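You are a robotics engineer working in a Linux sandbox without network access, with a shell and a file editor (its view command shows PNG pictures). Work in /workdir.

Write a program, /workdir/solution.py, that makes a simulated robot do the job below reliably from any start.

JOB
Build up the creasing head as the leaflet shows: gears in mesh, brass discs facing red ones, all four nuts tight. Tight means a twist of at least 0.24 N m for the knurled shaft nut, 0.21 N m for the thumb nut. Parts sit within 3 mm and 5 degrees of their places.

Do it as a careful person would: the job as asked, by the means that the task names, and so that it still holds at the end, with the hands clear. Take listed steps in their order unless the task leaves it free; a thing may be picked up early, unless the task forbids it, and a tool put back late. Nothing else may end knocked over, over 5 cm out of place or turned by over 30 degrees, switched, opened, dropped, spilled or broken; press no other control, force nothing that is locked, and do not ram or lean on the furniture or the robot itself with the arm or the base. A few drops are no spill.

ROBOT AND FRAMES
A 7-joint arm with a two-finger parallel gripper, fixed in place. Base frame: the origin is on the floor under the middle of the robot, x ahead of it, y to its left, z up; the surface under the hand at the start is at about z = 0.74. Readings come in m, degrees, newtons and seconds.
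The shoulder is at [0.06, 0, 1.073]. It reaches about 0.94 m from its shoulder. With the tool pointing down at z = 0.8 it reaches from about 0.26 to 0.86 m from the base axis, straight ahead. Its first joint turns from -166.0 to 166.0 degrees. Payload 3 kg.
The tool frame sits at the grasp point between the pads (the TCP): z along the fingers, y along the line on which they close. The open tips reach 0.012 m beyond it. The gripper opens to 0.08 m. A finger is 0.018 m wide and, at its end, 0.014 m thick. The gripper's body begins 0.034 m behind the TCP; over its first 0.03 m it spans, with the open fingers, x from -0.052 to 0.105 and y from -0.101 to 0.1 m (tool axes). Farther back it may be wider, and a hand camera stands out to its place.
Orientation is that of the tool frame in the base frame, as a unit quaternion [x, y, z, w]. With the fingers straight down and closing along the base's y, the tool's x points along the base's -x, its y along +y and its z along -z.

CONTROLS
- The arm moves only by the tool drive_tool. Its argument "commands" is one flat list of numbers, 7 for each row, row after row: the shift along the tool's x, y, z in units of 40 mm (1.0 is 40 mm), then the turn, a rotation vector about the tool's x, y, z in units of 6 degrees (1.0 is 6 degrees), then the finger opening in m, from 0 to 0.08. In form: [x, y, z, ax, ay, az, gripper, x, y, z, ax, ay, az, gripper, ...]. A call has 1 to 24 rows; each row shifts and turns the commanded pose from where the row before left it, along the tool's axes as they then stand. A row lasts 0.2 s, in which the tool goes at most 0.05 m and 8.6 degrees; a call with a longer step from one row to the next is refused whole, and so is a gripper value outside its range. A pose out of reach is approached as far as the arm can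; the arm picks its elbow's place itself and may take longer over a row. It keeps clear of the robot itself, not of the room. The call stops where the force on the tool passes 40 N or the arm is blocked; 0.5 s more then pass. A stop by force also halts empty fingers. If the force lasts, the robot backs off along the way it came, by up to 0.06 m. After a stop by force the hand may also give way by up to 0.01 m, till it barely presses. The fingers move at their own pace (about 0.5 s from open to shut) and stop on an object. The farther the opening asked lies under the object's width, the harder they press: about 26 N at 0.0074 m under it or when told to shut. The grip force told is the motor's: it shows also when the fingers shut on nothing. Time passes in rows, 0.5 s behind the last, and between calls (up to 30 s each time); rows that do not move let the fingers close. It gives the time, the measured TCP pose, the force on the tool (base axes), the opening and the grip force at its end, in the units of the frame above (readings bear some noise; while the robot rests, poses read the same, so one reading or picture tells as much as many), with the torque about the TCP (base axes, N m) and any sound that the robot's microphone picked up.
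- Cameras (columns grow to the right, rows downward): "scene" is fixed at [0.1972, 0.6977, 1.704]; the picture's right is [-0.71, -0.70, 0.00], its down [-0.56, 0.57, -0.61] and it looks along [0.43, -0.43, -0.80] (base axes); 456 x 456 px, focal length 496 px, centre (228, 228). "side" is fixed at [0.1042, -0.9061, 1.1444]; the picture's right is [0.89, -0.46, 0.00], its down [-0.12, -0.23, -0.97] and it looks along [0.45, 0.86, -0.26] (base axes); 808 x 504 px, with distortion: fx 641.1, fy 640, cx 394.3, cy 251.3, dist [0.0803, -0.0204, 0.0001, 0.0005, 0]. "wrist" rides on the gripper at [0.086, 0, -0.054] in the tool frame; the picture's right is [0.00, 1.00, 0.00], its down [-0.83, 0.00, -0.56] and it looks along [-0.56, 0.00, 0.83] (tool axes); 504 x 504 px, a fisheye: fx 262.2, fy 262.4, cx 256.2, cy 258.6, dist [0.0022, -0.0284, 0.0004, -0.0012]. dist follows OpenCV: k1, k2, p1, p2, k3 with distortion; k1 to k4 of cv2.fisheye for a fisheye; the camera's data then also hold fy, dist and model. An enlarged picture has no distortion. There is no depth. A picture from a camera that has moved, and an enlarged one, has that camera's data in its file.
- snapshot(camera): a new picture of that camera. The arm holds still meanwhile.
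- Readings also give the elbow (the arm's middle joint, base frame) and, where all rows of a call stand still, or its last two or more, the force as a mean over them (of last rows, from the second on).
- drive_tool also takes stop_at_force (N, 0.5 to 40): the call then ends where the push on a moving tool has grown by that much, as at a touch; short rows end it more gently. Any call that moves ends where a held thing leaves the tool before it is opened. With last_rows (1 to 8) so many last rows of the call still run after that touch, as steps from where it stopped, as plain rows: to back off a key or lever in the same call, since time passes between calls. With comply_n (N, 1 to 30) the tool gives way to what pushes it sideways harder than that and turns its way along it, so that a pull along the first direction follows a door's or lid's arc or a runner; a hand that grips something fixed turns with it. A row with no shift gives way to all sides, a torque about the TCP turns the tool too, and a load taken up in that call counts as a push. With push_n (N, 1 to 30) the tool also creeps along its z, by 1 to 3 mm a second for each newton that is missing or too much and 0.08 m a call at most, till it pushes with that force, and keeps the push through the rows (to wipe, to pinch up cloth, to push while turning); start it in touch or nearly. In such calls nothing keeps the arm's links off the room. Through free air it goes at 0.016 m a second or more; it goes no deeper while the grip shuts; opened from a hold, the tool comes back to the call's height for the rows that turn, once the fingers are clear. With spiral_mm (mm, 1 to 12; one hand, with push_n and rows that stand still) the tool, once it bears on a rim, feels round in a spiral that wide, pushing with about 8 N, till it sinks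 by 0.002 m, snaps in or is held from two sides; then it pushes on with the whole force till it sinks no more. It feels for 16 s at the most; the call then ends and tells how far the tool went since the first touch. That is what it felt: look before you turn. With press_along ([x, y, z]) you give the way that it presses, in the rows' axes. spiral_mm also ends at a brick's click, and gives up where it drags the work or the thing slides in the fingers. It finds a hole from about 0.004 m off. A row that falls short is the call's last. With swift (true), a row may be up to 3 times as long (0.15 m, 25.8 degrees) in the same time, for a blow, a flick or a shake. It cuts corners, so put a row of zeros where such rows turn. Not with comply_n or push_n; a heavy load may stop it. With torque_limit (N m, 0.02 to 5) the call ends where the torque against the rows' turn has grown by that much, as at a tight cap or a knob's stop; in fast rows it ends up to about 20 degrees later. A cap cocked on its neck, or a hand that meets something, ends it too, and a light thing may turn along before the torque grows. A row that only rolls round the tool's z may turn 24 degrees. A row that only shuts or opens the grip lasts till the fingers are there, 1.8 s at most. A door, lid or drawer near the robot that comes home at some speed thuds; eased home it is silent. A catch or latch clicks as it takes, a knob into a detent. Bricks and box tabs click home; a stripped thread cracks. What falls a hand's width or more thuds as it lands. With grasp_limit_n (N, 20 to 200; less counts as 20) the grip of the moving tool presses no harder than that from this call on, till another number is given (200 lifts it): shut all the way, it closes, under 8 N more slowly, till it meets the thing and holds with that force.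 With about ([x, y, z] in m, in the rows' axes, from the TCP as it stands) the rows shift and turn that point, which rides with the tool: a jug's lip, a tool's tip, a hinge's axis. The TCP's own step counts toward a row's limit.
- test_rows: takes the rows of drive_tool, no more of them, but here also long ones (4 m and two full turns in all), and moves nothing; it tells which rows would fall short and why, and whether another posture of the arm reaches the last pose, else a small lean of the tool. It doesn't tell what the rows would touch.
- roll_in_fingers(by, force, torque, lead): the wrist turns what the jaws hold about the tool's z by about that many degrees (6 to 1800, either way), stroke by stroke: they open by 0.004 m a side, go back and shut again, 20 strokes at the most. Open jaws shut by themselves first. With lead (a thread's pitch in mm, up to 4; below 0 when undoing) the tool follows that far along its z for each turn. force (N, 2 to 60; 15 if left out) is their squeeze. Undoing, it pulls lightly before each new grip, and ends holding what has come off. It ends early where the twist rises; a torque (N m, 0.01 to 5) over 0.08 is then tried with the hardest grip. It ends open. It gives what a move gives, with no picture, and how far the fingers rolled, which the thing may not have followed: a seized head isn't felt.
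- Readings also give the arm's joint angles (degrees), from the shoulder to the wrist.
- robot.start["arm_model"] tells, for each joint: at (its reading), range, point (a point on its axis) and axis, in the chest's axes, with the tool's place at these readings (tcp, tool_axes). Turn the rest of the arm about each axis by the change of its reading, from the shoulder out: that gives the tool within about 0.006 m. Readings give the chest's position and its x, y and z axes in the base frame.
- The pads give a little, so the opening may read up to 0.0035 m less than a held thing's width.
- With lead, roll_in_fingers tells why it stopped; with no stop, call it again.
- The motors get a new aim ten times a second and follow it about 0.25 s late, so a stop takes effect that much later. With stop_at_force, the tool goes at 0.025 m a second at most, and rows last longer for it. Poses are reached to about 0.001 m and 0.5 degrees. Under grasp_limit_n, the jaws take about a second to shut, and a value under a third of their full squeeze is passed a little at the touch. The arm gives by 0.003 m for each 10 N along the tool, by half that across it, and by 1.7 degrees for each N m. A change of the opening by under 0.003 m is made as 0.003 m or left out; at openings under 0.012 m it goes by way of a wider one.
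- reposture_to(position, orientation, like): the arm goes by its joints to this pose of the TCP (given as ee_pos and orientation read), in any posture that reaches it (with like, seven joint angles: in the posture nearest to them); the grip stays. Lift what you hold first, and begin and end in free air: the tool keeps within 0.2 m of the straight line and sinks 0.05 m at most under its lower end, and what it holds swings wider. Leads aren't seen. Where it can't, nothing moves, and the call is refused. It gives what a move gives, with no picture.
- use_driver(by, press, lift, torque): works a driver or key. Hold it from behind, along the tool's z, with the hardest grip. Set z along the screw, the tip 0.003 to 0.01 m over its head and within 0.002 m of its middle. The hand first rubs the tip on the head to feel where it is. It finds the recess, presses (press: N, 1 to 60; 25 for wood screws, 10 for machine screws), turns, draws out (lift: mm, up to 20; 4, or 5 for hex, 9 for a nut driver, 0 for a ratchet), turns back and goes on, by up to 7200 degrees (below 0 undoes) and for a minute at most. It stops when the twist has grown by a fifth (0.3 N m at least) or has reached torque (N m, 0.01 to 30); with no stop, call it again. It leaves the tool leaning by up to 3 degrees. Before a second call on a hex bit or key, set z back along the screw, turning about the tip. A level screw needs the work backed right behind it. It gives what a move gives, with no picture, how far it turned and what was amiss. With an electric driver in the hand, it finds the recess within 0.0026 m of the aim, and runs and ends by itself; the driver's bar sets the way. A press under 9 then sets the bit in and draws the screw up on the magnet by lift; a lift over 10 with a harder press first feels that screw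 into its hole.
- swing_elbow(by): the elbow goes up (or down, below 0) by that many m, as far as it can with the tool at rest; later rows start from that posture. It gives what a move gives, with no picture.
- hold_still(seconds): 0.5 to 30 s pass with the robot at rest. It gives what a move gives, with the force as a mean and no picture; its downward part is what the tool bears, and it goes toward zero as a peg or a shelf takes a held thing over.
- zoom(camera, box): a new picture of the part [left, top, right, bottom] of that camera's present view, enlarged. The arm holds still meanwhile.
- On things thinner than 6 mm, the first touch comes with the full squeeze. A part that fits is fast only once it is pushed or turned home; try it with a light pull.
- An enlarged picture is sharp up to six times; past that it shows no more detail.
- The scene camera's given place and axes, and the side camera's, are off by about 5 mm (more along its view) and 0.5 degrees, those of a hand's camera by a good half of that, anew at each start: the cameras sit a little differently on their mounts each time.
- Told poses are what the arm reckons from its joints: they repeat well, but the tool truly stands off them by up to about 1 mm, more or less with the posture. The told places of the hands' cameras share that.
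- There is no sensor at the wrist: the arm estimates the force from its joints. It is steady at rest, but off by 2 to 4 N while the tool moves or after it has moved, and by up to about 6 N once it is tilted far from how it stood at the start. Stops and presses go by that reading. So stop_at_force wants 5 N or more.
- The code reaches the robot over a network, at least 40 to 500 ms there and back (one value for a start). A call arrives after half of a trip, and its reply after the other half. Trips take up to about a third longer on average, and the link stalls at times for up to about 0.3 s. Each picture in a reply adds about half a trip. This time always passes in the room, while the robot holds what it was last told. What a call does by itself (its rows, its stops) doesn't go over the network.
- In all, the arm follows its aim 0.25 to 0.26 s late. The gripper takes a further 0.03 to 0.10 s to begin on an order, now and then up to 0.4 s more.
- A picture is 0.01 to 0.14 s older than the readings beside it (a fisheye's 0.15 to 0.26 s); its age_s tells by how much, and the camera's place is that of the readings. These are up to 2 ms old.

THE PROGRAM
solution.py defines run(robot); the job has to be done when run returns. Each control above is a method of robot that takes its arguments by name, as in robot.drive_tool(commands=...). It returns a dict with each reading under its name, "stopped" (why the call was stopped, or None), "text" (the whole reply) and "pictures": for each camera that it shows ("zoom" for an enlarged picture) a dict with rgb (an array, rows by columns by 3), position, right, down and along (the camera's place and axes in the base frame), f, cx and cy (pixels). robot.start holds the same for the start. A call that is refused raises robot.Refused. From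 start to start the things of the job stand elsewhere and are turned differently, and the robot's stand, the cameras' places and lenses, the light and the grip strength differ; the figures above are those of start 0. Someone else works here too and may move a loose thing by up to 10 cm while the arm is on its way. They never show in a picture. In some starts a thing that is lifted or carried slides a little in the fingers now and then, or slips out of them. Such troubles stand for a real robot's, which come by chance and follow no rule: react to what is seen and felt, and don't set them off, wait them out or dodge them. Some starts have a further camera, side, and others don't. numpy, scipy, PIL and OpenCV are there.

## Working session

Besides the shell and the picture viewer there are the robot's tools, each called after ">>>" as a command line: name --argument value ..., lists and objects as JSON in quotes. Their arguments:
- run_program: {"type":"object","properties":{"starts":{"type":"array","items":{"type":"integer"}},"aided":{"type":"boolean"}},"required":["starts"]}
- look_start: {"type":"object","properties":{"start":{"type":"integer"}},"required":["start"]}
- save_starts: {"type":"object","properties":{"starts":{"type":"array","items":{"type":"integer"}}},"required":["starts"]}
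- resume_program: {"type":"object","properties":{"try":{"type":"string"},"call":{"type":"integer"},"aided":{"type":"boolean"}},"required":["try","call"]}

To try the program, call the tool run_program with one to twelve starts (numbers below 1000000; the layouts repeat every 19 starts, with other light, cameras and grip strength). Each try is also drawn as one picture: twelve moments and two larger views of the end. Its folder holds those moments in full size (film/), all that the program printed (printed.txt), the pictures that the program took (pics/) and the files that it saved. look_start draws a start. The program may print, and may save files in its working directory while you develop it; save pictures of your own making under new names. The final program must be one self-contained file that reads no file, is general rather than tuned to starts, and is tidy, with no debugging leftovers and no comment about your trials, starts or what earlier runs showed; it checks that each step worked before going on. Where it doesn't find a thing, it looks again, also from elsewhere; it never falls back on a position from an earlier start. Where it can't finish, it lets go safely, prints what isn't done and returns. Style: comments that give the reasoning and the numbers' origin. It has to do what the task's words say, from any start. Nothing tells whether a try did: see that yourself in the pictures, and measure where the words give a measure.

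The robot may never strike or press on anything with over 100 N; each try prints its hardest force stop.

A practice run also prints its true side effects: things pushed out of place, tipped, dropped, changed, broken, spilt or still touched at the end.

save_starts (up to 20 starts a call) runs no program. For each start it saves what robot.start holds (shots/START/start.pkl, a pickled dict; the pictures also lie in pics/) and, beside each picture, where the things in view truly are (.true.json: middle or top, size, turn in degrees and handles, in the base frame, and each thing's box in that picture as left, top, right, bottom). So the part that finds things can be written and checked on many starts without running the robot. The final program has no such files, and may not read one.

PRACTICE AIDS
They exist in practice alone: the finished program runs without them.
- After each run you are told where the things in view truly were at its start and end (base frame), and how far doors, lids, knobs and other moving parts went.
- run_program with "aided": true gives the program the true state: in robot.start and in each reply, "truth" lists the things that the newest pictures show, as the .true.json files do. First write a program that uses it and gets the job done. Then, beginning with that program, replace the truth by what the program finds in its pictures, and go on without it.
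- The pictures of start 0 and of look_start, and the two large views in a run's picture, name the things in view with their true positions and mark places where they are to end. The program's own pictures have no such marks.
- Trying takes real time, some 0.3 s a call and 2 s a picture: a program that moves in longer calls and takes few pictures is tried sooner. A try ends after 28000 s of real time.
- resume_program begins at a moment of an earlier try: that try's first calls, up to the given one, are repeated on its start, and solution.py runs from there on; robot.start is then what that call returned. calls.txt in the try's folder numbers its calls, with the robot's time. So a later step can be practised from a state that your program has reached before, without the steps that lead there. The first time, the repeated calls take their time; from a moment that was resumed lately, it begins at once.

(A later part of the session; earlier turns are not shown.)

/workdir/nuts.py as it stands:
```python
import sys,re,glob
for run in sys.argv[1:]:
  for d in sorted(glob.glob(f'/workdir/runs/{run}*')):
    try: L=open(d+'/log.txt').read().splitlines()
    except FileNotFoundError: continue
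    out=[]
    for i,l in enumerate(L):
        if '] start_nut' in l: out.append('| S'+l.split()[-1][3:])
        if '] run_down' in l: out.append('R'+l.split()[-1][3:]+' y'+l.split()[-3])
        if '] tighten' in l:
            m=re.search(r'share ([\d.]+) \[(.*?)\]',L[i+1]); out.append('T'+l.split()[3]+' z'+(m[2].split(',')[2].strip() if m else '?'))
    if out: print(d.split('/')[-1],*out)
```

>>> run_program --starts '[114,115,117,118,119,121,122,123,126,128,131,132]'

```text
start 114: the program ran to its end; ended at 1657 s after 1070 calls; force stops 0; side effects: none; picture: runs/038_start114/film.png
truly, at the start (base frame, m): drive gear middle [0.447, 0.356, 0.746], turned 47.0 degrees; short blue spacer middle [0.628, -0.256, 0.746], turned -30.0 degrees; brass creasing disc middle [0.493, 0.491, 0.747], turned -161.0 degrees; long yellow spacer middle [0.598, -0.153, 0.754], turned -48.0 degrees; brass creasing disc middle [0.633, 0.392, 0.747], turned -79.0 degrees; medium green spacer middle [0.56, -0.229, 0.75], turned -115.0 degrees; brass creasing disc middle [0.645, 0.288, 0.747], turned 107.0 degrees; drive gear middle [0.584, 0.173, 0.746], turned 38.0 degrees; short blue spacer middle [0.793, -0.018, 0.746], turned -140.0 degrees; red grooved disc middle [0.737, 0.089, 0.747], turned -109.0 degrees; long yellow spacer middle [0.685, -0.099, 0.754], turned 12.0 degrees; red grooved disc middle [0.873, 0.054, 0.747], turned -152.0 degrees; medium green spacer middle [0.734, 0.386, 0.75], turned -113.0 degrees; red grooved disc middle [0.843, -0.097, 0.747], turned 29.0 degrees; bridge bar middle [0.471, 0.045, 0.746], turned -4.0 degrees; knurled shaft nut middle [0.81, -0.331, 0.747], turned 18.0 degrees
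truly, at the end (base frame, m): drive gear middle [0.66, 0.075, 0.766], turned 39.0 degrees; short blue spacer middle [0.66, 0.025, 0.778], turned -34.0 degrees; brass creasing disc middle [0.66, 0.075, 0.867], turned -165.0 degrees; long yellow spacer middle [0.66, 0.025, 0.812], turned -54.0 degrees; brass creasing disc middle [0.66, 0.075, 0.833], turned -82.0 degrees; medium green spacer middle [0.66, 0.025, 0.85], turned -120.0 degrees; brass creasing disc middle [0.66, 0.075, 0.791], turned 99.0 degrees; drive gear middle [0.66, 0.025, 0.766], turned 22.0 degrees; short blue spacer middle [0.66, 0.075, 0.778], turned -144.0 degrees; red grooved disc middle [0.66, 0.025, 0.867], turned -118.0 degrees; long yellow spacer middle [0.66, 0.075, 0.812], turned 7.0 degrees; red grooved disc middle [0.66, 0.025, 0.791], turned -163.0 degrees; medium green spacer middle [0.66, 0.075, 0.85], turned -116.0 degrees; red grooved disc middle [0.66, 0.025, 0.833], turned 22.0 degrees; bridge bar middle [0.66, 0.05, 0.905], turned 90.0 degrees; knurled shaft nut middle [0.66, 0.075, 0.881], turned 46.0 degrees
done 25 sim 1656s real 2435s

start 115: the program ran to its end; ended at 1443 s after 962 calls; force stops 1, the hardest at 40 N; side effects: none; picture: runs/038_start115/film.png
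truly, at the start (base frame, m): drive gear middle [0.739, 0.246, 0.746], turned 169.0 degrees; short blue spacer middle [0.683, -0.176, 0.746], turned -97.0 degrees; brass creasing disc middle [0.784, 0.119, 0.747], turned -132.0 degrees; long yellow spacer middle [0.841, -0.032, 0.754], turned -84.0 degrees; brass creasing disc middle [0.575, 0.298, 0.747], turned -147.0 degrees; medium green spacer middle [0.809, 0.044, 0.75], turned 171.0 degrees; brass creasing disc middle [0.614, 0.128, 0.747], turned -146.0 degrees; drive gear middle [0.51, 0.154, 0.746], turned -99.0 degrees; short blue spacer middle [0.799, -0.19, 0.746], turned 101.0 degrees; red grooved disc middle [0.863, -0.226, 0.747], turned -85.0 degrees; long yellow spacer middle [0.543, 0.465, 0.754], turned -124.0 degrees; red grooved disc middle [0.459, -0.287, 0.747], turned -21.0 degrees; medium green spacer middle [0.741, 0.38, 0.75], turned 135.0 degrees; red grooved disc middle [0.571, -0.076, 0.747], turned 51.0 degrees; bridge bar middle [0.488, 0.036, 0.746], turned -173.0 degrees; knurled shaft nut middle [0.401, -0.133, 0.747], turned -40.0 degrees
truly, at the end (base frame, m): drive gear middle [0.71, 0.025, 0.766], turned 162.0 degrees; short blue spacer middle [0.71, -0.025, 0.778], turned -102.0 degrees; brass creasing disc middle [0.71, 0.025, 0.867], turned -137.0 degrees; long yellow spacer middle [0.71, 0.025, 0.812], turned 172.0 degrees; brass creasing disc middle [0.71, 0.025, 0.833], turned -144.0 degrees; medium green spacer middle [0.71, 0.025, 0.85], turned 174.0 degrees; brass creasing disc middle [0.71, 0.025, 0.791], turned -162.0 degrees; drive gear middle [0.71, -0.025, 0.766], turned -102.0 degrees; short blue spacer middle [0.71, 0.025, 0.778], turned 102.0 degrees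; red grooved disc middle [0.71, -0.025, 0.867], turned -87.0 degrees; long yellow spacer middle [0.71, -0.025, 0.812], turned 132.0 degrees; red grooved disc middle [0.71, -0.025, 0.833], turned -31.0 degrees; medium green spacer middle [0.71, -0.025, 0.85], turned 136.0 degrees; red grooved disc middle [0.71, -0.025, 0.791], turned 45.0 degrees; bridge bar middle [0.71, 0.0, 0.905], turned -90.0 degrees; knurled shaft nut middle [0.71, -0.025, 0.881], turned -18.0 degrees
Trying again: the long yellow spacer slipped out of the fingers.
Trying again: the long yellow spacer slipped out of the fingers.
Trying again: the long yellow spacer slipped out of the fingers.
done 25 sim 1443s real 2100s

start 117: the program ran to its end; ended at 773 s after 442 calls; force stops 0; side effects: none; picture: runs/038_start117/film.png
truly, at the start (base frame, m): drive gear middle [0.538, 0.327, 0.746], turned -125.0 degrees; short blue spacer middle [0.867, -0.227, 0.746], turned 5.0 degrees; brass creasing disc middle [0.711, 0.327, 0.747], turned -129.0 degrees; long yellow spacer middle [0.594, -0.087, 0.754], turned 65.0 degrees; brass creasing disc middle [0.552, 0.226, 0.747], turned -8.0 degrees; medium green spacer middle [0.623, -0.303, 0.75], turned -132.0 degrees; brass creasing disc middle [0.502, 0.547, 0.747], turned 66.0 degrees; drive gear middle [0.544, 0.463, 0.746], turned 26.0 degrees; short blue spacer middle [0.551, 0.136, 0.746], turned 34.0 degrees; red grooved disc middle [0.56, 0.057, 0.747], turned -174.0 degrees; long yellow spacer middle [0.746, 0.072, 0.754], turned -163.0 degrees; red grooved disc middle [0.839, 0.078, 0.747], turned -73.0 degrees; medium green spacer middle [0.646, 0.596, 0.75], turned -78.0 degrees; red grooved disc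 middle [0.416, -0.116, 0.747], turned -6.0 degrees; bridge bar middle [0.451, 0.037, 0.746], turned 79.0 degrees; knurled shaft nut middle [0.657, -0.17, 0.747], turned 110.0 degrees
truly, at the end (base frame, m): 
Trying again: the shaft nut slipped out of the fingers.
Trying again: the thread did not take the shaft nut.
Trying again: the thread did not take the shaft nut.
Trying again: the thread did not take the shaft nut.
Trying again: the thread did not take the shaft nut.
Trying again: the thread did not take the shaft nut.
Trying again: the thread did not take the shaft nut.
Trying again: the thread did not take the shaft nut.
Trying again: the thread did not take the shaft nut.
Trying again: the thread did not take the shaft nut.
STUCK 16 too many attempts went wrong
done 16 sim 772s real 1109s

start 118: the program ran to its end; ended at 1538 s after 899 calls; force stops 0; side effects: none; picture: runs/038_start118/film.png
truly, at the start (base frame, m): drive gear middle [0.521, 0.319, 0.746], turned -94.0 degrees; short blue spacer middle [0.54, -0.305, 0.746], turned -95.0 degrees; brass creasing disc middle [0.64, 0.444, 0.747], turned 157.0 degrees; long yellow spacer middle [0.593, 0.055, 0.754], turned -169.0 degrees; brass creasing disc middle [0.722, 0.29, 0.747], turned 168.0 degrees; medium green spacer middle [0.387, -0.347, 0.75], turned 96.0 degrees; brass creasing disc middle [0.61, 0.322, 0.747], turned -121.0 degrees; drive gear middle [0.379, 0.326, 0.746], turned -79.0 degrees; short blue spacer middle [0.777, -0.069, 0.746], turned 10.0 degrees; red grooved disc middle [0.821, -0.247, 0.747], turned 96.0 degrees; long yellow spacer middle [0.751, 0.367, 0.754], turned 4.0 degrees; red grooved disc middle [0.398, -0.217,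 0.747], turned 56.0 degrees; medium green spacer middle [0.712, 0.476, 0.75], turned -108.0 degrees; red grooved disc middle [0.687, -0.304, 0.747], turned -81.0 degrees; bridge bar middle [0.521, 0.064, 0.746], turned 97.0 degrees; knurled shaft nut middle [0.728, -0.003, 0.747], turned 171.0 degrees
truly, at the end (base frame, m): drive gear middle [0.66, 0.025, 0.766], turned -92.0 degrees; short blue spacer middle [0.66, 0.025, 0.778], turned -111.0 degrees; brass creasing disc middle [0.66, 0.075, 0.867], turned 144.0 degrees; long yellow spacer middle [0.66, 0.075, 0.812], turned 168.0 degrees; brass creasing disc middle [0.66, 0.075, 0.833], turned 158.0 degrees; medium green spacer middle [0.66, 0.025, 0.85], turned 93.0 degrees; brass creasing disc middle [0.66, 0.075, 0.791], turned -127.0 degrees; drive gear middle [0.66, 0.075, 0.766], turned -80.0 degrees; short blue spacer middle [0.66, 0.075, 0.778], turned 8.0 degrees; red grooved disc middle [0.66, 0.025, 0.867], turned 86.0 degrees; long yellow spacer middle [0.66, 0.025, 0.812], turned 33.0 degrees; red grooved disc middle [0.66, 0.025, 0.791], turned 44.0 degrees; medium green spacer middle [0.66, 0.075, 0.85], turned -119.0 degrees; red grooved disc middle [0.66, 0.025, 0.833], turned -90.0 degrees; bridge bar middle [0.66, 0.051, 0.905], turned 90.0 degrees; knurled shaft nut middle [0.66, 0.075, 0.881], turned -178.0 degrees
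done 25 sim 1538s real 2228s

start 119: the program ran to its end; ended at 829 s after 442 calls; force stops 0; side effects: none; picture: runs/038_start119/film.png
truly, at the start (base frame, m): drive gear middle [0.496, 0.221, 0.746], turned -43.0 degrees; short blue spacer middle [0.613, -0.273, 0.746], turned -51.0 degrees; brass creasing disc middle [0.729, 0.385, 0.747], turned 44.0 degrees; long yellow spacer middle [0.474, 0.133, 0.754], turned 111.0 degrees; brass creasing disc middle [0.621, 0.453, 0.747], turned 81.0 degrees; medium green spacer middle [0.498, 0.053, 0.75], turned 121.0 degrees; brass creasing disc middle [0.524, 0.507, 0.747], turned -155.0 degrees; drive gear middle [0.638, 0.26, 0.746], turned -83.0 degrees; short blue spacer middle [0.747, -0.034, 0.746], turned 87.0 degrees; red grooved disc middle [0.717, -0.272, 0.747], turned 138.0 degrees; long yellow spacer middle [0.797, 0.195, 0.754], turned -75.0 degrees; red grooved disc middle [0.557, -0.39, 0.747], turned 142.0 degrees; medium green spacer middle [0.716, 0.488, 0.75], turned -176.0 degrees; red grooved disc middle [0.659, -0.126, 0.747], turned 12.0 degrees; bridge bar middle [0.639, 0.093, 0.746], turned -93.0 degrees; knurled shaft nut middle [0.895, -0.209, 0.747], turned -88.0 degrees
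truly, at the end (base frame, m): drive gear middle [0.71, 0.125, 0.766], turned -37.0 degrees; short blue spacer middle [0.71, 0.075, 0.778], turned -31.0 degrees; brass creasing disc middle [0.71, 0.125, 0.791], turned 48.0 degrees; long yellow spacer middle [0.71, 0.075, 0.812], turned 96.0 degrees; brass creasing disc middle [0.71, 0.125, 0.833], turned 77.0 degrees; medium green spacer middle [0.71, 0.075, 0.85], turned 116.0 degrees; brass creasing disc middle [0.71, 0.125, 0.867], turned -155.0 degrees; drive gear middle [0.71, 0.074, 0.766], turned -81.0 degrees; short blue spacer middle [0.71, 0.125, 0.778], turned 115.0 degrees; red grooved disc middle [0.71, 0.075, 0.833], turned 129.0 degrees; long yellow spacer middle [0.71, 0.125, 0.812], turned -80.0 degrees; red grooved disc middle [0.71, 0.075, 0.867], turned 143.0 degrees; medium green spacer middle [0.71, 0.125, 0.85], turned -180.0 degrees; red grooved disc middle [0.71, 0.074, 0.791], turned 11.0 degrees; bridge bar middle [0.592, 0.106, 0.746], turned -93.0 degrees; knurled shaft nut middle [0.895, -0.209, 0.747], turned -88.0 degrees
Trying again: the fingers did not get round the short blue spacer.
Trying again: the shaft nut slipped out of the fingers.
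Trying again: the thread did not take the shaft nut.
Trying again: the thread did not take the shaft nut.
Trying again: the thread did not take the shaft nut.
Trying again: the thread did not take the shaft nut.
Trying again: the thread did not take the shaft nut.
Trying again: the thread did not take the shaft nut.
Trying again: the thread did not take the shaft nut.
Trying again: the thread did not take the shaft nut.
Trying again: the thread did not take the shaft nut.
STUCK 16 too many attempts went wrong
done 16 sim 828s real 1220s

start 121: the program ran to its end; ended at 1427 s after 891 calls; force stops 0; side effects: none; picture: runs/038_start121/film.png
truly, at the start (base frame, m): drive gear middle [0.519, 0.346, 0.746], turned -38.0 degrees; short blue spacer middle [0.704, -0.284, 0.746], turned 88.0 degrees; brass creasing disc middle [0.746, 0.251, 0.747], turned 36.0 degrees; long yellow spacer middle [0.768, 0.185, 0.754], turned 2.0 degrees; brass creasing disc middle [0.551, 0.465, 0.747], turned -136.0 degrees; medium green spacer middle [0.425, -0.178, 0.75], turned -126.0 degrees; brass creasing disc middle [0.573, 0.197, 0.747], turned -35.0 degrees; drive gear middle [0.73, 0.541, 0.746], turned 158.0 degrees; short blue spacer middle [0.696, -0.127, 0.746], turned -81.0 degrees; red grooved disc middle [0.547, -0.145, 0.747], turned 59.0 degrees; long yellow spacer middle [0.745, 0.34, 0.754], turned 93.0 degrees; red grooved disc middle [0.571, -0.228, 0.747], turned 41.0 degrees; medium green spacer middle [0.679, 0.282, 0.75], turned -113.0 degrees; red grooved disc middle [0.815, -0.206, 0.747], turned -71.0 degrees; bridge bar middle [0.489, -0.03, 0.746], turned -29.0 degrees; knurled shaft nut middle [0.749, -0.124,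 0.747], turned 82.0 degrees
truly, at the end (base frame, m): drive gear middle [0.66, 0.025, 0.766], turned -41.0 degrees; short blue spacer middle [0.66, 0.025, 0.778], turned 79.0 degrees; brass creasing disc middle [0.66, 0.075, 0.833], turned 27.0 degrees; long yellow spacer middle [0.66, 0.075, 0.812], turned 10.0 degrees; brass creasing disc middle [0.66, 0.075, 0.867], turned -147.0 degrees; medium green spacer middle [0.66, 0.075, 0.85], turned -137.0 degrees; brass creasing disc middle [0.66, 0.075, 0.791], turned -29.0 degrees; drive gear middle [0.66, 0.075, 0.766], turned 174.0 degrees; short blue spacer middle [0.66, 0.075, 0.778], turned -109.0 degrees; red grooved disc middle [0.66, 0.025, 0.833], turned 50.0 degrees; long yellow spacer middle [0.66, 0.025, 0.812], turned 105.0 degrees; red grooved disc middle [0.66, 0.025, 0.791], turned 37.0 degrees; medium green spacer middle [0.66, 0.025, 0.85], turned -126.0 degrees; red grooved disc middle [0.66, 0.025, 0.867], turned -87.0 degrees; bridge bar middle [0.66, 0.049, 0.905], turned 90.0 degrees; knurled shaft nut middle [0.66, 0.075, 0.881], turned 103.0 degrees
Trying again: the red disc is no longer where it was seen.
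done 25 sim 1427s real 2147s

start 122: the program ran to its end; ended at 1354 s after 903 calls; force stops 0; side effects: none; picture: runs/038_start122/film.png
truly, at the start (base frame, m): drive gear middle [0.824, 0.152, 0.746], turned -37.0 degrees; short blue spacer middle [0.55, -0.235, 0.746], turned -11.0 degrees; brass creasing disc middle [0.623, 0.472, 0.747], turned -93.0 degrees; long yellow spacer middle [0.675, -0.238, 0.754], turned 111.0 degrees; brass creasing disc middle [0.357, 0.31, 0.747], turned 102.0 degrees; medium green spacer middle [0.586, 0.128, 0.75], turned 134.0 degrees; brass creasing disc middle [0.41, 0.544, 0.747], turned 121.0 degrees; drive gear middle [0.571, 0.374, 0.746], turned -138.0 degrees; short blue spacer middle [0.916, -0.012, 0.746], turned 88.0 degrees; red grooved disc middle [0.556, -0.344, 0.747], turned 150.0 degrees; long yellow spacer middle [0.772, 0.275, 0.754], turned 168.0 degrees; red grooved disc middle [0.475, -0.218, 0.747], turned 34.0 degrees; medium green spacer middle [0.746, 0.519, 0.75], turned 140.0 degrees; red grooved disc middle [0.704, -0.107, 0.747], turned 30.0 degrees; bridge bar middle [0.49, 0.041, 0.746], turned 83.0 degrees; knurled shaft nut middle [0.631, -0.07, 0.747], turned 79.0 degrees
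truly, at the end (base frame, m): drive gear middle [0.66, 0.175, 0.766], turned -29.0 degrees; short blue spacer middle [0.66, 0.125, 0.778], turned -15.0 degrees; brass creasing disc middle [0.66, 0.175, 0.833], turned -99.0 degrees; long yellow spacer middle [0.66, 0.125, 0.812], turned 106.0 degrees; brass creasing disc middle [0.66, 0.175, 0.791], turned 109.0 degrees; medium green spacer middle [0.66, 0.175, 0.85], turned 130.0 degrees; brass creasing disc middle [0.66, 0.175, 0.867], turned 115.0 degrees; drive gear middle [0.66, 0.125, 0.766], turned -141.0 degrees; short blue spacer middle [0.66, 0.175, 0.778], turned 91.0 degrees; red grooved disc middle [0.66, 0.125, 0.867], turned 141.0 degrees; long yellow spacer middle [0.66, 0.175, 0.812], turned 166.0 degrees; red grooved disc middle [0.66, 0.125, 0.833], turned 18.0 degrees; medium green spacer middle [0.66, 0.125, 0.85], turned 118.0 degrees; red grooved disc middle [0.66, 0.125, 0.791], turned 26.0 degrees; bridge bar middle [0.66, 0.15, 0.905], turned 90.0 degrees; knurled shaft nut middle [0.66, 0.175, 0.881], turned 102.0 degrees
Trying again: the red disc is no longer where it was seen.
done 25 sim 1354s real 2089s

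start 123: the program ran to its end; ended at 1402 s after 942 calls; force stops 0; side effects: none; picture: runs/038_start123/film.png
truly, at the start (base frame, m): drive gear middle [0.39, 0.315, 0.746], turned 41.0 degrees; short blue spacer middle [0.549, -0.097, 0.746], turned 70.0 degrees; brass creasing disc middle [0.773, 0.472, 0.747], turned 150.0 degrees; long yellow spacer middle [0.591, 0.018, 0.754], turned 153.0 degrees; brass creasing disc middle [0.662, 0.419, 0.747], turned -57.0 degrees; medium green spacer middle [0.655, -0.09, 0.75], turned 147.0 degrees; brass creasing disc middle [0.57, 0.524, 0.747], turned -175.0 degrees; drive gear middle [0.814, 0.238, 0.746], turned -47.0 degrees; short blue spacer middle [0.861, -0.225, 0.746], turned -74.0 degrees; red grooved disc middle [0.663, -0.342, 0.747], turned -143.0 degrees; long yellow spacer middle [0.519, 0.322, 0.754], turned -109.0 degrees; red grooved disc middle [0.534, -0.21, 0.747], turned 87.0 degrees; medium green spacer middle [0.788, 0.15, 0.75], turned -21.0 degrees; red grooved disc middle [0.759, -0.089, 0.747], turned -116.0 degrees; bridge bar middle [0.509, 0.097, 0.746], turned -172.0 degrees; knurled shaft nut middle [0.854, -0.052, 0.747], turned -114.0 degrees
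truly, at the end (base frame, m): drive gear middle [0.71, 0.075, 0.766], turned 38.0 degrees; short blue spacer middle [0.71, 0.075, 0.778], turned 73.0 degrees; brass creasing disc middle [0.71, 0.125, 0.867], turned 173.0 degrees; long yellow spacer middle [0.71, 0.125, 0.812], turned 176.0 degrees; brass creasing disc middle [0.71, 0.125, 0.791], turned -55.0 degrees; medium green spacer middle [0.71, 0.075, 0.85], turned 138.0 degrees; brass creasing disc middle [0.71, 0.125, 0.833], turned -176.0 degrees; drive gear middle [0.71, 0.125, 0.766], turned -49.0 degrees; short blue spacer middle [0.71, 0.125, 0.778], turned -50.0 degrees; red grooved disc middle [0.71, 0.075, 0.833], turned -151.0 degrees; long yellow spacer middle [0.71, 0.075, 0.812], turned -110.0 degrees; red grooved disc middle [0.71, 0.075, 0.791], turned 71.0 degrees; medium green spacer middle [0.71, 0.125, 0.85], turned -8.0 degrees; red grooved disc middle [0.71, 0.075, 0.867], turned -103.0 degrees; bridge bar middle [0.709, 0.1, 0.905], turned -90.0 degrees; knurled shaft nut middle [0.71, 0.125, 0.881], turned -92.0 degrees
Trying again: the brass disc slipped out of the fingers.
Trying again: the long yellow spacer is no longer where it was seen.
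Trying again: the red disc slipped out of the fingers.
done 25 sim 1402s real 2141s

start 126: the program ran to its end; ended at 1421 s after 900 calls; force stops 0; side effects: none; picture: runs/038_start126/film.png
truly, at the start (base frame, m): drive gear middle [0.76, 0.364, 0.746], turned -88.0 degrees; short blue spacer middle [0.568, -0.082, 0.746], turned -54.0 degrees; brass creasing disc middle [0.387, 0.539, 0.747], turned 119.0 degrees; long yellow spacer middle [0.891, 0.014, 0.754], turned 132.0 degrees; brass creasing disc middle [0.507, 0.489, 0.747], turned -107.0 degrees; medium green spacer middle [0.684, -0.01, 0.75], turned -76.0 degrees; brass creasing disc middle [0.568, 0.243, 0.747], turned -111.0 degrees; drive gear middle [0.77, 0.237, 0.746], turned 67.0 degrees; short blue spacer middle [0.776, -0.003, 0.746], turned -168.0 degrees; red grooved disc middle [0.366, -0.142, 0.747], turned -62.0 degrees; long yellow spacer middle [0.781, 0.136, 0.754], turned 47.0 degrees; red grooved disc middle [0.685, -0.131, 0.747], turned -141.0 degrees; medium green spacer middle [0.509, 0.354, 0.75], turned -73.0 degrees; red grooved disc middle [0.816, -0.189, 0.747], turned 2.0 degrees; bridge bar middle [0.495, 0.073, 0.746], turned 43.0 degrees; knurled shaft nut middle [0.595, -0.32, 0.747], turned -139.0 degrees
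truly, at the end (base frame, m): drive gear middle [0.66, 0.124, 0.766], turned -83.0 degrees; short blue spacer middle [0.66, 0.125, 0.778], turned -63.0 degrees; brass creasing disc middle [0.66, 0.175, 0.867], turned 111.0 degrees; long yellow spacer middle [0.66, 0.175, 0.812], turned 54.0 degrees; brass creasing disc middle [0.66, 0.174, 0.833], turned -118.0 degrees; medium green spacer middle [0.66, 0.175, 0.85], turned -82.0 degrees; brass creasing disc middle [0.66, 0.175, 0.791], turned 177.0 degrees; drive gear middle [0.66, 0.175, 0.766], turned 35.0 degrees; short blue spacer middle [0.66, 0.175, 0.778], turned -177.0 degrees; red grooved disc middle [0.66, 0.125, 0.867], turned -72.0 degrees; long yellow spacer middle [0.66, 0.125, 0.812], turned 41.0 degrees; red grooved disc middle [0.66, 0.125, 0.791], turned -153.0 degrees; medium green spacer middle [0.66, 0.125, 0.85], turned -76.0 degrees; red grooved disc middle [0.66, 0.125, 0.833], turned -3.0 degrees; bridge bar middle [0.66, 0.15, 0.905], turned 90.0 degrees; knurled shaft nut middle [0.66, 0.175, 0.881], turned -112.0 degrees
Trying again: the drive gear is no longer where it was seen.
done 25 sim 1421s real 2101s

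start 128: the program ran to its end; ended at 1078 s after 612 calls; force stops 0; side effects: none; picture: runs/038_start128/film.png
truly, at the start (base frame, m): drive gear middle [0.585, 0.331, 0.746], turned 103.0 degrees; short blue spacer middle [0.428, -0.017, 0.746], turned -178.0 degrees; brass creasing disc middle [0.751, 0.093, 0.747], turned -128.0 degrees; long yellow spacer middle [0.9, -0.163, 0.754], turned 28.0 degrees; brass creasing disc middle [0.752, 0.386, 0.747], turned 116.0 degrees; medium green spacer middle [0.586, -0.194, 0.75], turned 49.0 degrees; brass creasing disc middle [0.608, 0.486, 0.747], turned -155.0 degrees; drive gear middle [0.44, 0.436, 0.746], turned -172.0 degrees; short blue spacer middle [0.53, -0.271, 0.746], turned 63.0 degrees; red grooved disc middle [0.755, -0.254, 0.747], turned 179.0 degrees; long yellow spacer middle [0.774, 0.482, 0.754], turned 80.0 degrees; red grooved disc middle [0.387, 0.119, 0.747], turned -115.0 degrees; medium green spacer middle [0.663, 0.351, 0.75], turned -100.0 degrees; red grooved disc middle [0.427, -0.102, 0.747], turned 71.0 degrees; bridge bar middle [0.419, 0.314, 0.746], turned 12.0 degrees; knurled shaft nut middle [0.549, 0.094, 0.747], turned -94.0 degrees
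truly, at the end (base frame, m): drive gear middle [0.66, 0.125, 0.766], turned 89.0 degrees; short blue spacer middle [0.66, 0.125, 0.778], turned -177.0 degrees; brass creasing disc middle [0.66, 0.175, 0.867], turned -128.0 degrees; long yellow spacer middle [0.66, 0.175, 0.812], turned 19.0 degrees; brass creasing disc middle [0.66, 0.175, 0.833], turned 117.0 degrees; medium green spacer middle [0.66, 0.175, 0.85], turned 56.0 degrees; brass creasing disc middle [0.66, 0.174, 0.791], turned -158.0 degrees; drive gear middle [0.66, 0.175, 0.766], turned -170.0 degrees; short blue spacer middle [0.66, 0.175, 0.778], turned 77.0 degrees; red grooved disc middle [0.66, 0.125, 0.867], turned 171.0 degrees; long yellow spacer middle [0.66, 0.125, 0.812], turned 74.0 degrees; red grooved disc middle [0.66, 0.125, 0.791], turned -121.0 degrees; medium green spacer middle [0.66, 0.125, 0.85], turned -79.0 degrees; red grooved disc middle [0.66, 0.125, 0.833], turned 72.0 degrees; bridge bar middle [0.419, 0.314, 0.746], turned 12.0 degrees; knurled shaft nut middle [0.66, 0.125, 0.881], turned -29.0 degrees
Trying again: the shaft nut slipped out of the fingers.
Trying again: the shaft nut is no longer where it was seen.
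Trying again: the shaft nut is no longer where it was seen.
Trying again: the fingers did not get round the shaft nut.
Trying again: the shaft nut is no longer where it was seen.
Trying again: the shaft nut is no longer where it was seen.
Trying again: the arm's way was not free.
Trying again: the shaft nut is no longer where it was seen.
Trying again: the shaft nut is no longer where it was seen.
STUCK 18 the hand cannot get at the shaft nut
done 18 sim 1078s real 1568s

start 131: the program ran to its end; ended at 1524 s after 919 calls; force stops 0; side effects: none; picture: runs/038_start131/film.png
truly, at the start (base frame, m): drive gear middle [0.628, 0.231, 0.746], turned 79.0 degrees; short blue spacer middle [0.79, -0.388, 0.746], turned -149.0 degrees; brass creasing disc middle [0.478, 0.046, 0.747], turned 53.0 degrees; long yellow spacer middle [0.595, -0.32, 0.754], turned 15.0 degrees; brass creasing disc middle [0.538, 0.3, 0.747], turned 35.0 degrees; medium green spacer middle [0.893, -0.225, 0.75], turned 119.0 degrees; brass creasing disc middle [0.576, 0.1, 0.747], turned 136.0 degrees; drive gear middle [0.67, 0.107, 0.746], turned -82.0 degrees; short blue spacer middle [0.494, -0.232, 0.746], turned 90.0 degrees; red grooved disc middle [0.722, -0.505, 0.747], turned 86.0 degrees; long yellow spacer middle [0.743, 0.22, 0.754], turned 159.0 degrees; red grooved disc middle [0.638, -0.461, 0.747], turned 138.0 degrees; medium green spacer middle [0.629, 0.296, 0.75], turned -166.0 degrees; red grooved disc middle [0.705, -0.292, 0.747], turned -133.0 degrees; bridge bar middle [0.572, -0.075, 0.746], turned 85.0 degrees; knurled shaft nut middle [0.645, -0.378, 0.747], turned 174.0 degrees
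truly, at the end (base frame, m): drive gear middle [0.66, -0.125, 0.766], turned 71.0 degrees; short blue spacer middle [0.66, -0.125, 0.778], turned -146.0 degrees; brass creasing disc middle [0.66, -0.125, 0.791], turned 53.0 degrees; long yellow spacer middle [0.66, -0.175, 0.812], turned 7.0 degrees; brass creasing disc middle [0.66, -0.125, 0.867], turned 26.0 degrees; medium green spacer middle [0.66, -0.125, 0.85], turned 153.0 degrees; brass creasing disc middle [0.66, -0.125, 0.833], turned 129.0 degrees; drive gear middle [0.66, -0.175, 0.766], turned -99.0 degrees; short blue spacer middle [0.66, -0.175, 0.778], turned 81.0 degrees; red grooved disc middle [0.66, -0.175, 0.867], turned 74.0 degrees; long yellow spacer middle [0.66, -0.125, 0.812], turned 149.0 degrees; red grooved disc middle [0.66, -0.175, 0.791], turned 138.0 degrees; medium green spacer middle [0.66, -0.175, 0.85], turned -174.0 degrees; red grooved disc middle [0.66, -0.175, 0.833], turned -142.0 degrees; bridge bar middle [0.66, -0.15, 0.905], turned 90.0 degrees; knurled shaft nut middle [0.66, -0.125, 0.881], turned -162.0 degrees
done 25 sim 1524s real 2333s

start 132: the program ran to its end; ended at 1657 s after 977 calls; force stops 0; side effects: none; picture: runs/038_start132/film.png
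truly, at the start (base frame, m): drive gear middle [0.326, -0.273, 0.746], turned 130.0 degrees; short blue spacer middle [0.095, -0.81, 0.746], turned 128.0 degrees; brass creasing disc middle [0.429, -0.455, 0.747], turned -6.0 degrees; long yellow spacer middle [0.501, -0.639, 0.754], turned 40.0 degrees; brass creasing disc middle [0.816, -0.339, 0.747], turned -111.0 degrees; medium green spacer middle [0.168, -0.495, 0.75], turned 37.0 degrees; brass creasing disc middle [0.61, -0.428, 0.747], turned 47.0 degrees; drive gear middle [0.604, -0.273, 0.746], turned 84.0 degrees; short blue spacer middle [0.543, -0.587, 0.746], turned 85.0 degrees; red grooved disc middle [0.273, -0.676, 0.747], turned -90.0 degrees; long yellow spacer middle [0.565, -0.341, 0.754], turned 135.0 degrees; red grooved disc middle [0.159, -0.75, 0.747], turned -82.0 degrees; medium green spacer middle [0.578, -0.498, 0.75], turned -15.0 degrees; red grooved disc middle [0.079, -0.578, 0.747], turned -99.0 degrees; bridge bar middle [0.231, -0.468, 0.746], turned -48.0 degrees; knurled shaft nut middle [0.504, -0.711, 0.747], turned 63.0 degrees
truly, at the end (base frame, m): drive gear middle [0.414, -0.59, 0.766], turned 126.0 degrees; short blue spacer middle [0.414, -0.591, 0.778], turned 118.0 degrees; brass creasing disc middle [0.449, -0.555, 0.791], turned 61.0 degrees; long yellow spacer middle [0.449, -0.555, 0.812], turned 39.0 degrees; brass creasing disc middle [0.449, -0.555, 0.867], turned -101.0 degrees; medium green spacer middle [0.449, -0.555, 0.85], turned 35.0 degrees; brass creasing disc middle [0.449, -0.555, 0.833], turned 43.0 degrees; drive gear middle [0.449, -0.555, 0.766], turned 80.0 degrees; short blue spacer middle [0.449, -0.555, 0.778], turned 82.0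 degrees; red grooved disc middle [0.414, -0.591, 0.791], turned -95.0 degrees; long yellow spacer middle [0.414, -0.591, 0.812], turned 134.0 degrees; red grooved disc middle [0.413, -0.59, 0.833], turned -96.0 degrees; medium green spacer middle [0.414, -0.59, 0.85], turned -18.0 degrees; red grooved disc middle [0.413, -0.59, 0.867], turned -98.0 degrees; bridge bar middle [0.431, -0.573, 0.905], turned 45.0 degrees; knurled shaft nut middle [0.414, -0.59, 0.881], turned 78.0 degrees
Trying again: the shaft nut slipped out of the fingers.
Trying again: the red disc slipped out of the fingers.
Trying again: the red disc slipped out of the fingers.
done 25 sim 1657s real 2502s
```

```bash
cd /workdir; ls; wc -l src/*.py; python3 summ.py 038; python3 nuts.py 038
```

```text
__pycache__
cal.pkl
devlib.py
ed.py
feas.txt
fits.py
lib.py
lib0.py
mk.sh
mont.py
nuts.py
old
parts.pkl
pics
runs
shots
slips.py
solution.py
src
src_bak1
start0
summ.py
surv
t_base.py
t_blk.py
t_body.py
t_cal.py
t_col.py
t_det.py
t_drag.py
t_fal.py
t_feas.py
t_feas2.py
t_fing.py
t_fit.py
t_ins.py
t_leaf.py
t_leaf2.py
t_leaf3.py
t_plot.py
t_post.py
t_probe.py
t_prof.py
t_rep.py
t_spot.py
t_sw.py
t_x.py
t_y.py
tools.py
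tr.py
tw.pkl
tw.py
tw2.py
v
vfal.py
   107 src/a_view.py
   113 src/b_edges.py
    86 src/c_body.py
   278 src/d_things.py
    28 src/dev.py
   283 src/e_bench.py
   162 src/f_arm.py
   137 src/g_shapes.py
    66 src/h_base.py
   728 src/i_job.py
   125 src/z_dev.py
  2113 total
038_start114 twist 0.25 0.36 0.36 0.22 0.21 0.39 0.41 | start 1440 1444 1775 1778 | z -0.7..0.3 | held tilt -0.7..0.4 x -0.7..0.5 z 0.2..1.3
    hover 0.64bri 0.65sha 0.68thu | inspect 0.63dri 0.66bri 0.66dri | behold 0.57bri 0.63blu 0.64dri
     [960 1486s] search thumb nut 6 True
038_start115 twist 0.35 0.32 0.35 0.37 | start 1433 1435 1772 1773 | z -1.3..0.0 | held tilt -0.1..1.5 x -0.6..1.2 z -2.3..1.3
    hover 0.26yel 0.33yel 0.35yel | inspect 0.60dri 0.62bri 0.62dri | behold 0.63yel 0.64dri 0.64dri
     [148 258s] PRINT Trying again: the long yellow spacer slipped out of the fingers.
     [152 262s] search long yellow spacer 1 True
     [159 278s] PRINT Trying again: the long yellow spacer slipped out of the fingers.
     [163 282s] search long yellow spacer 1 True
     [242 433s] PRINT Trying again: the long yellow spacer slipped out of the fingers.
     [246 439s] search long yellow spacer 1 True
038_start117 twist | start | z -1.2..0.3 | held tilt -0.6..0.5 x -0.6..0.7 z 0.5..1.3
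    hover 0.64sha 0.65sha 0.69red | inspect 0.61dri 0.62dri 0.70sha | behold 0.58blu 0.60blu 0.61dri
     [79 148s] search short blue spacer 6 True
     [322 562s] PRINT Trying again: the shaft nut slipped out of the fingers.
     [327 570s] search shaft nut 1 True
     [344 601s] PRINT Trying again: the thread did not take the shaft nut.
     [355 620s] PRINT Trying again: the thread did not take the shaft nut.
     [366 640s] PRINT Trying again: the thread did not take the shaft nut.
     [377 659s] PRINT Trying again: the thread did not take the shaft nut.
     [388 678s] PRINT Trying again: the thread did not take the shaft nut.
     [399 697s] PRINT Trying again: the thread did not take the shaft nut.
     [410 716s] PRINT Trying again: the thread did not take the shaft nut.
     [421 736s] PRINT Trying again: the thread did not take the shaft nut.
     [432 755s] PRINT Trying again: the thread did not take the shaft nut.
     [433 756s] PRINT STUCK 16 too many attempts went wrong
038_start118 twist 0.55 0.54 0.62 0.52 | start 1442 1442 1774 1777 | z -0.9..0.3 | held tilt -0.8..0.6 x -0.5..12.1 z -0.1..1.4
    hover 0.44bri 0.65sha 0.72blu | inspect 0.45bri 0.61dri 0.64dri | behold 0.60bri 0.61blu 0.62blu
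038_start119 twist | start | z -1.0..0.1 | held tilt -0.8..0.5 x -0.4..1.2 z -2.3..1.3
    hover 0.59bri 0.65sha 0.69sha | inspect 0.60dri 0.61dri 0.71sha | behold 0.59dri 0.61blu 0.63dri
     [34 91s] drag bridge bar by [-48.3, 12.9, 0.0] now [[-117.4, 6.2]]
     [90 203s] PRINT Trying again: the fingers did not get round the short blue spacer.
     [322 611s] PRINT Trying again: the shaft nut slipped out of the fingers.
     [326 616s] search shaft nut 1 True
     [343 647s] PRINT Trying again: the thread did not take the shaft nut.
     [354 668s] PRINT Trying again: the thread did not take the shaft nut.
     [365 688s] PRINT Trying again: the thread did not take the shaft nut.
     [376 708s] PRINT Trying again: the thread did not take the shaft nut.
     [387 728s] PRINT Trying again: the thread did not take the shaft nut.
     [398 749s] PRINT Trying again: the thread did not take the shaft nut.
     [409 769s] PRINT Trying again: the thread did not take the shaft nut.
     [420 789s] PRINT Trying again: the thread did not take the shaft nut.
     [433 812s] PRINT Trying again: the thread did not take the shaft nut.
     [434 814s] PRINT STUCK 16 too many attempts went wrong
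038_start121 twist 0.61 0.52 0.51 0.53 | start 1443 1444 1778 1778 | z -0.8..0.2 | held tilt -0.8..0.4 x -0.4..1.1 z 0.3..1.5
    hover 0.63bri 0.65dri 0.66sha | inspect 0.60bri 0.60dri 0.63dri | behold 0.61blu 0.62blu 0.65dri
     [43 94s] search drive gear 6 True
     [129 254s] PRINT Trying again: the red disc is no longer where it was seen.
038_start122 twist 0.47 0.42 0.53 0.46 | start 1442 1443 1775 1777 | z -1.4..0.2 | held tilt -0.5..0.2 x -0.9..1.1 z 0.2..1.5
    hover 0.69sha 0.69sha 0.72bra | inspect 0.59bri 0.61dri 0.61dri | behold 0.59blu 0.60dri 0.62blu
     [187 330s] PRINT Trying again: the red disc is no longer where it was seen.
038_start123 twist 0.62 0.38 0.65 0.49 | start 1443 1440 1779 1777 | z -0.8..0.3 | held tilt -0.4..0.5 x -0.4..1.9 z -0.1..1.0
    hover 0.64bri 0.66dri 0.69sha | inspect 0.64dri 0.65bri 0.65dri | behold 0.63dri 0.64dri 0.66blu
     [138 269s] PRINT Trying again: the brass disc slipped out of the fingers.
     [144 276s] search brass disc 1 True
     [179 334s] PRINT Trying again: the long yellow spacer is no longer where it was seen.
     [283 508s] PRINT Trying again: the red disc slipped out of the fingers.
     [286 513s] search red disc 1 True
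038_start126 twist 0.64 0.52 0.60 0.56 | start 1440 1439 1774 1775 | z -1.1..0.3 | held tilt -0.5..0.5 x -0.3..0.9 z -0.1..1.5
    hover 0.62sha 0.65bri 0.69bra | inspect 0.57bri 0.61dri 0.63dri | behold 0.53bri 0.61dri 0.62dri
     [47 93s] PRINT Trying again: the drive gear is no longer where it was seen.
038_start128 twist 0.45 | start 1445 | z -0.5..0.7 | held tilt -0.4..0.4 x -0.4..0.4 z 0.3..1.2
    hover 0.24sha 0.28sha 0.32sha | inspect 0.60dri 0.62dri 0.73sha | behold 0.61yel 0.62dri 0.62dri
     [492 791s] PRINT Trying again: the shaft nut slipped out of the fingers.
     [496 794s] search shaft nut 1 True
     [499 800s] PRINT Trying again: the shaft nut is no longer where it was seen.
     [505 807s] search shaft nut 6 True
     [508 813s] PRINT Trying again: the shaft nut is no longer where it was seen.
     [525 855s] search shaft nut 6 True
     [544 935s] PRINT Trying again: the fingers did not get round the shaft nut.
     [555 958s] search shaft nut 1 False
     [559 964s] search shaft nut 6 True
     [562 970s] PRINT Trying again: the shaft nut is no longer where it was seen.
     [568 976s] search shaft nut 6 True
     [571 983s] PRINT Trying again: the shaft nut is no longer where it was seen.
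     [577 989s] search shaft nut 6 True
     [579 995s] PRINT Trying again: the arm's way was not free.
     [586 1012s] PRINT Trying again: the shaft nut is no longer where it was seen.
     [592 1022s] search shaft nut 6 True
     [595 1037s] PRINT Trying again: the shaft nut is no longer where it was seen.
     [611 1069s] search shaft nut 6 True
     [611 1069s] PRINT STUCK 18 the hand cannot get at the shaft nut
038_start131 twist 0.43 0.40 0.44 0.49 | start 1443 1443 1777 1776 | z -0.8..8.2 | held tilt -0.7..0.6 x -0.8..1.0 z 0.6..1.5
    hover 0.53bri 0.57thu 0.63sha | inspect 0.60dri 0.61bri 0.61dri | behold 0.25dri 0.28dri 0.32dri
     [32 88s] drag bridge bar by [-34.6, 20.0, 0.0] now [[-120.5, 94.2]]
     [77 179s] roll_gear (-1, 0.026000000000000002, 1)
038_start132 twist 0.53 0.46 0.34 0.42 | start 1441 1441 1772 1776 | z -1.0..-0.0 | held tilt -1.0..0.6 x -0.6..0.8 z -0.8..1.1
    hover 0.64bri 0.64thu 0.67thu | inspect 0.61dri 0.63bri 0.64dri | behold 0.59bri 0.61dri 0.63dri
     [36 139s] drag shaft nut by [-33.8, -9.1, 0.0] now [[117.8, -56.5], [-75.5, 5.3]]
     [46 190s] drag shaft nut by [-10.6, 10.6, 0.0] now [[121.3, -54.7], [-75.5, 5.3]]
     [67 246s] PRINT Trying again: the shaft nut slipped out of the fingers.
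     [70 250s] search shaft nut 1 True
     [267 627s] PRINT Trying again: the red disc slipped out of the fingers.
     [271 633s] search red disc 1 True
     [349 767s] PRINT Trying again: the red disc slipped out of the fingers.
     [353 774s] search red disc 1 True
038_start114 | S440 R328 y136 T0.25 z-0.0 R330 y134 T0.36 z0.2 | S444 R342 y65 T0.36 z0.2 | S775 R692 y154 T0.22 z-0.1 R699 y149 T0.21 z0.1 R692 y119 T0.39 z0.1 | S778 R696 y126 T0.41 z0.3
038_start115 | S433 R326 y134 T0.35 z-0.4 | S435 R333 y55 T0.32 z-0.1 | S772 R698 y80 T0.35 z? | S773 R699 y136 T0.37 z-0.4
038_start118 | S442 R340 y50 T0.55 z-0.0 | S442 R340 y94 T0.54 z-0.3 | S774 R692 y155 T0.62 z0.1 | S777 R702 y123 T0.52 z-0.2
038_start121 | S443 R341 y75 T0.61 z0.1 | S444 R342 y64 T0.52 z-0.2 | S778 R704 y120 T0.51 z-0.2 | S778 R704 y150 T0.53 z-0.0
038_start122 | S442 R340 y62 T0.47 z-0.0 | S443 R341 y64 T0.42 z0.2 | S775 R701 y50 T0.53 z-0.2 | S777 R702 y141 T0.46 z-0.6
038_start123 | S443 R341 y42 T0.62 z-0.4 | S440 R338 y53 T0.38 z-0.3 | S779 R705 y-51 T0.65 z0.3 | S777 R703 y148 T0.49 z-0.0
038_start126 | S440 R337 y44 T0.64 z0.2 | S439 R333 y61 T0.52 z0.0 | S774 R699 y120 T0.60 z-0.1 | S775 R701 y150 T0.56 z-0.2
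038_start128 | S445 R343 y55 T0.45 z0.2
038_start131 | S443 R341 y53 T0.43 z-0.1 | S443 R341 y65 T0.40 z-0.0 | S777 R703 y114 T0.44 z? | S776 R701 y131 T0.49 z0.1
038_start132 | S441 R339 y8 T0.53 z? | S441 R339 y6 T0.46 z-0.1 | S772 R697 y73 T0.34 z? | S776 R702 y98 T0.42 z-0.2
```

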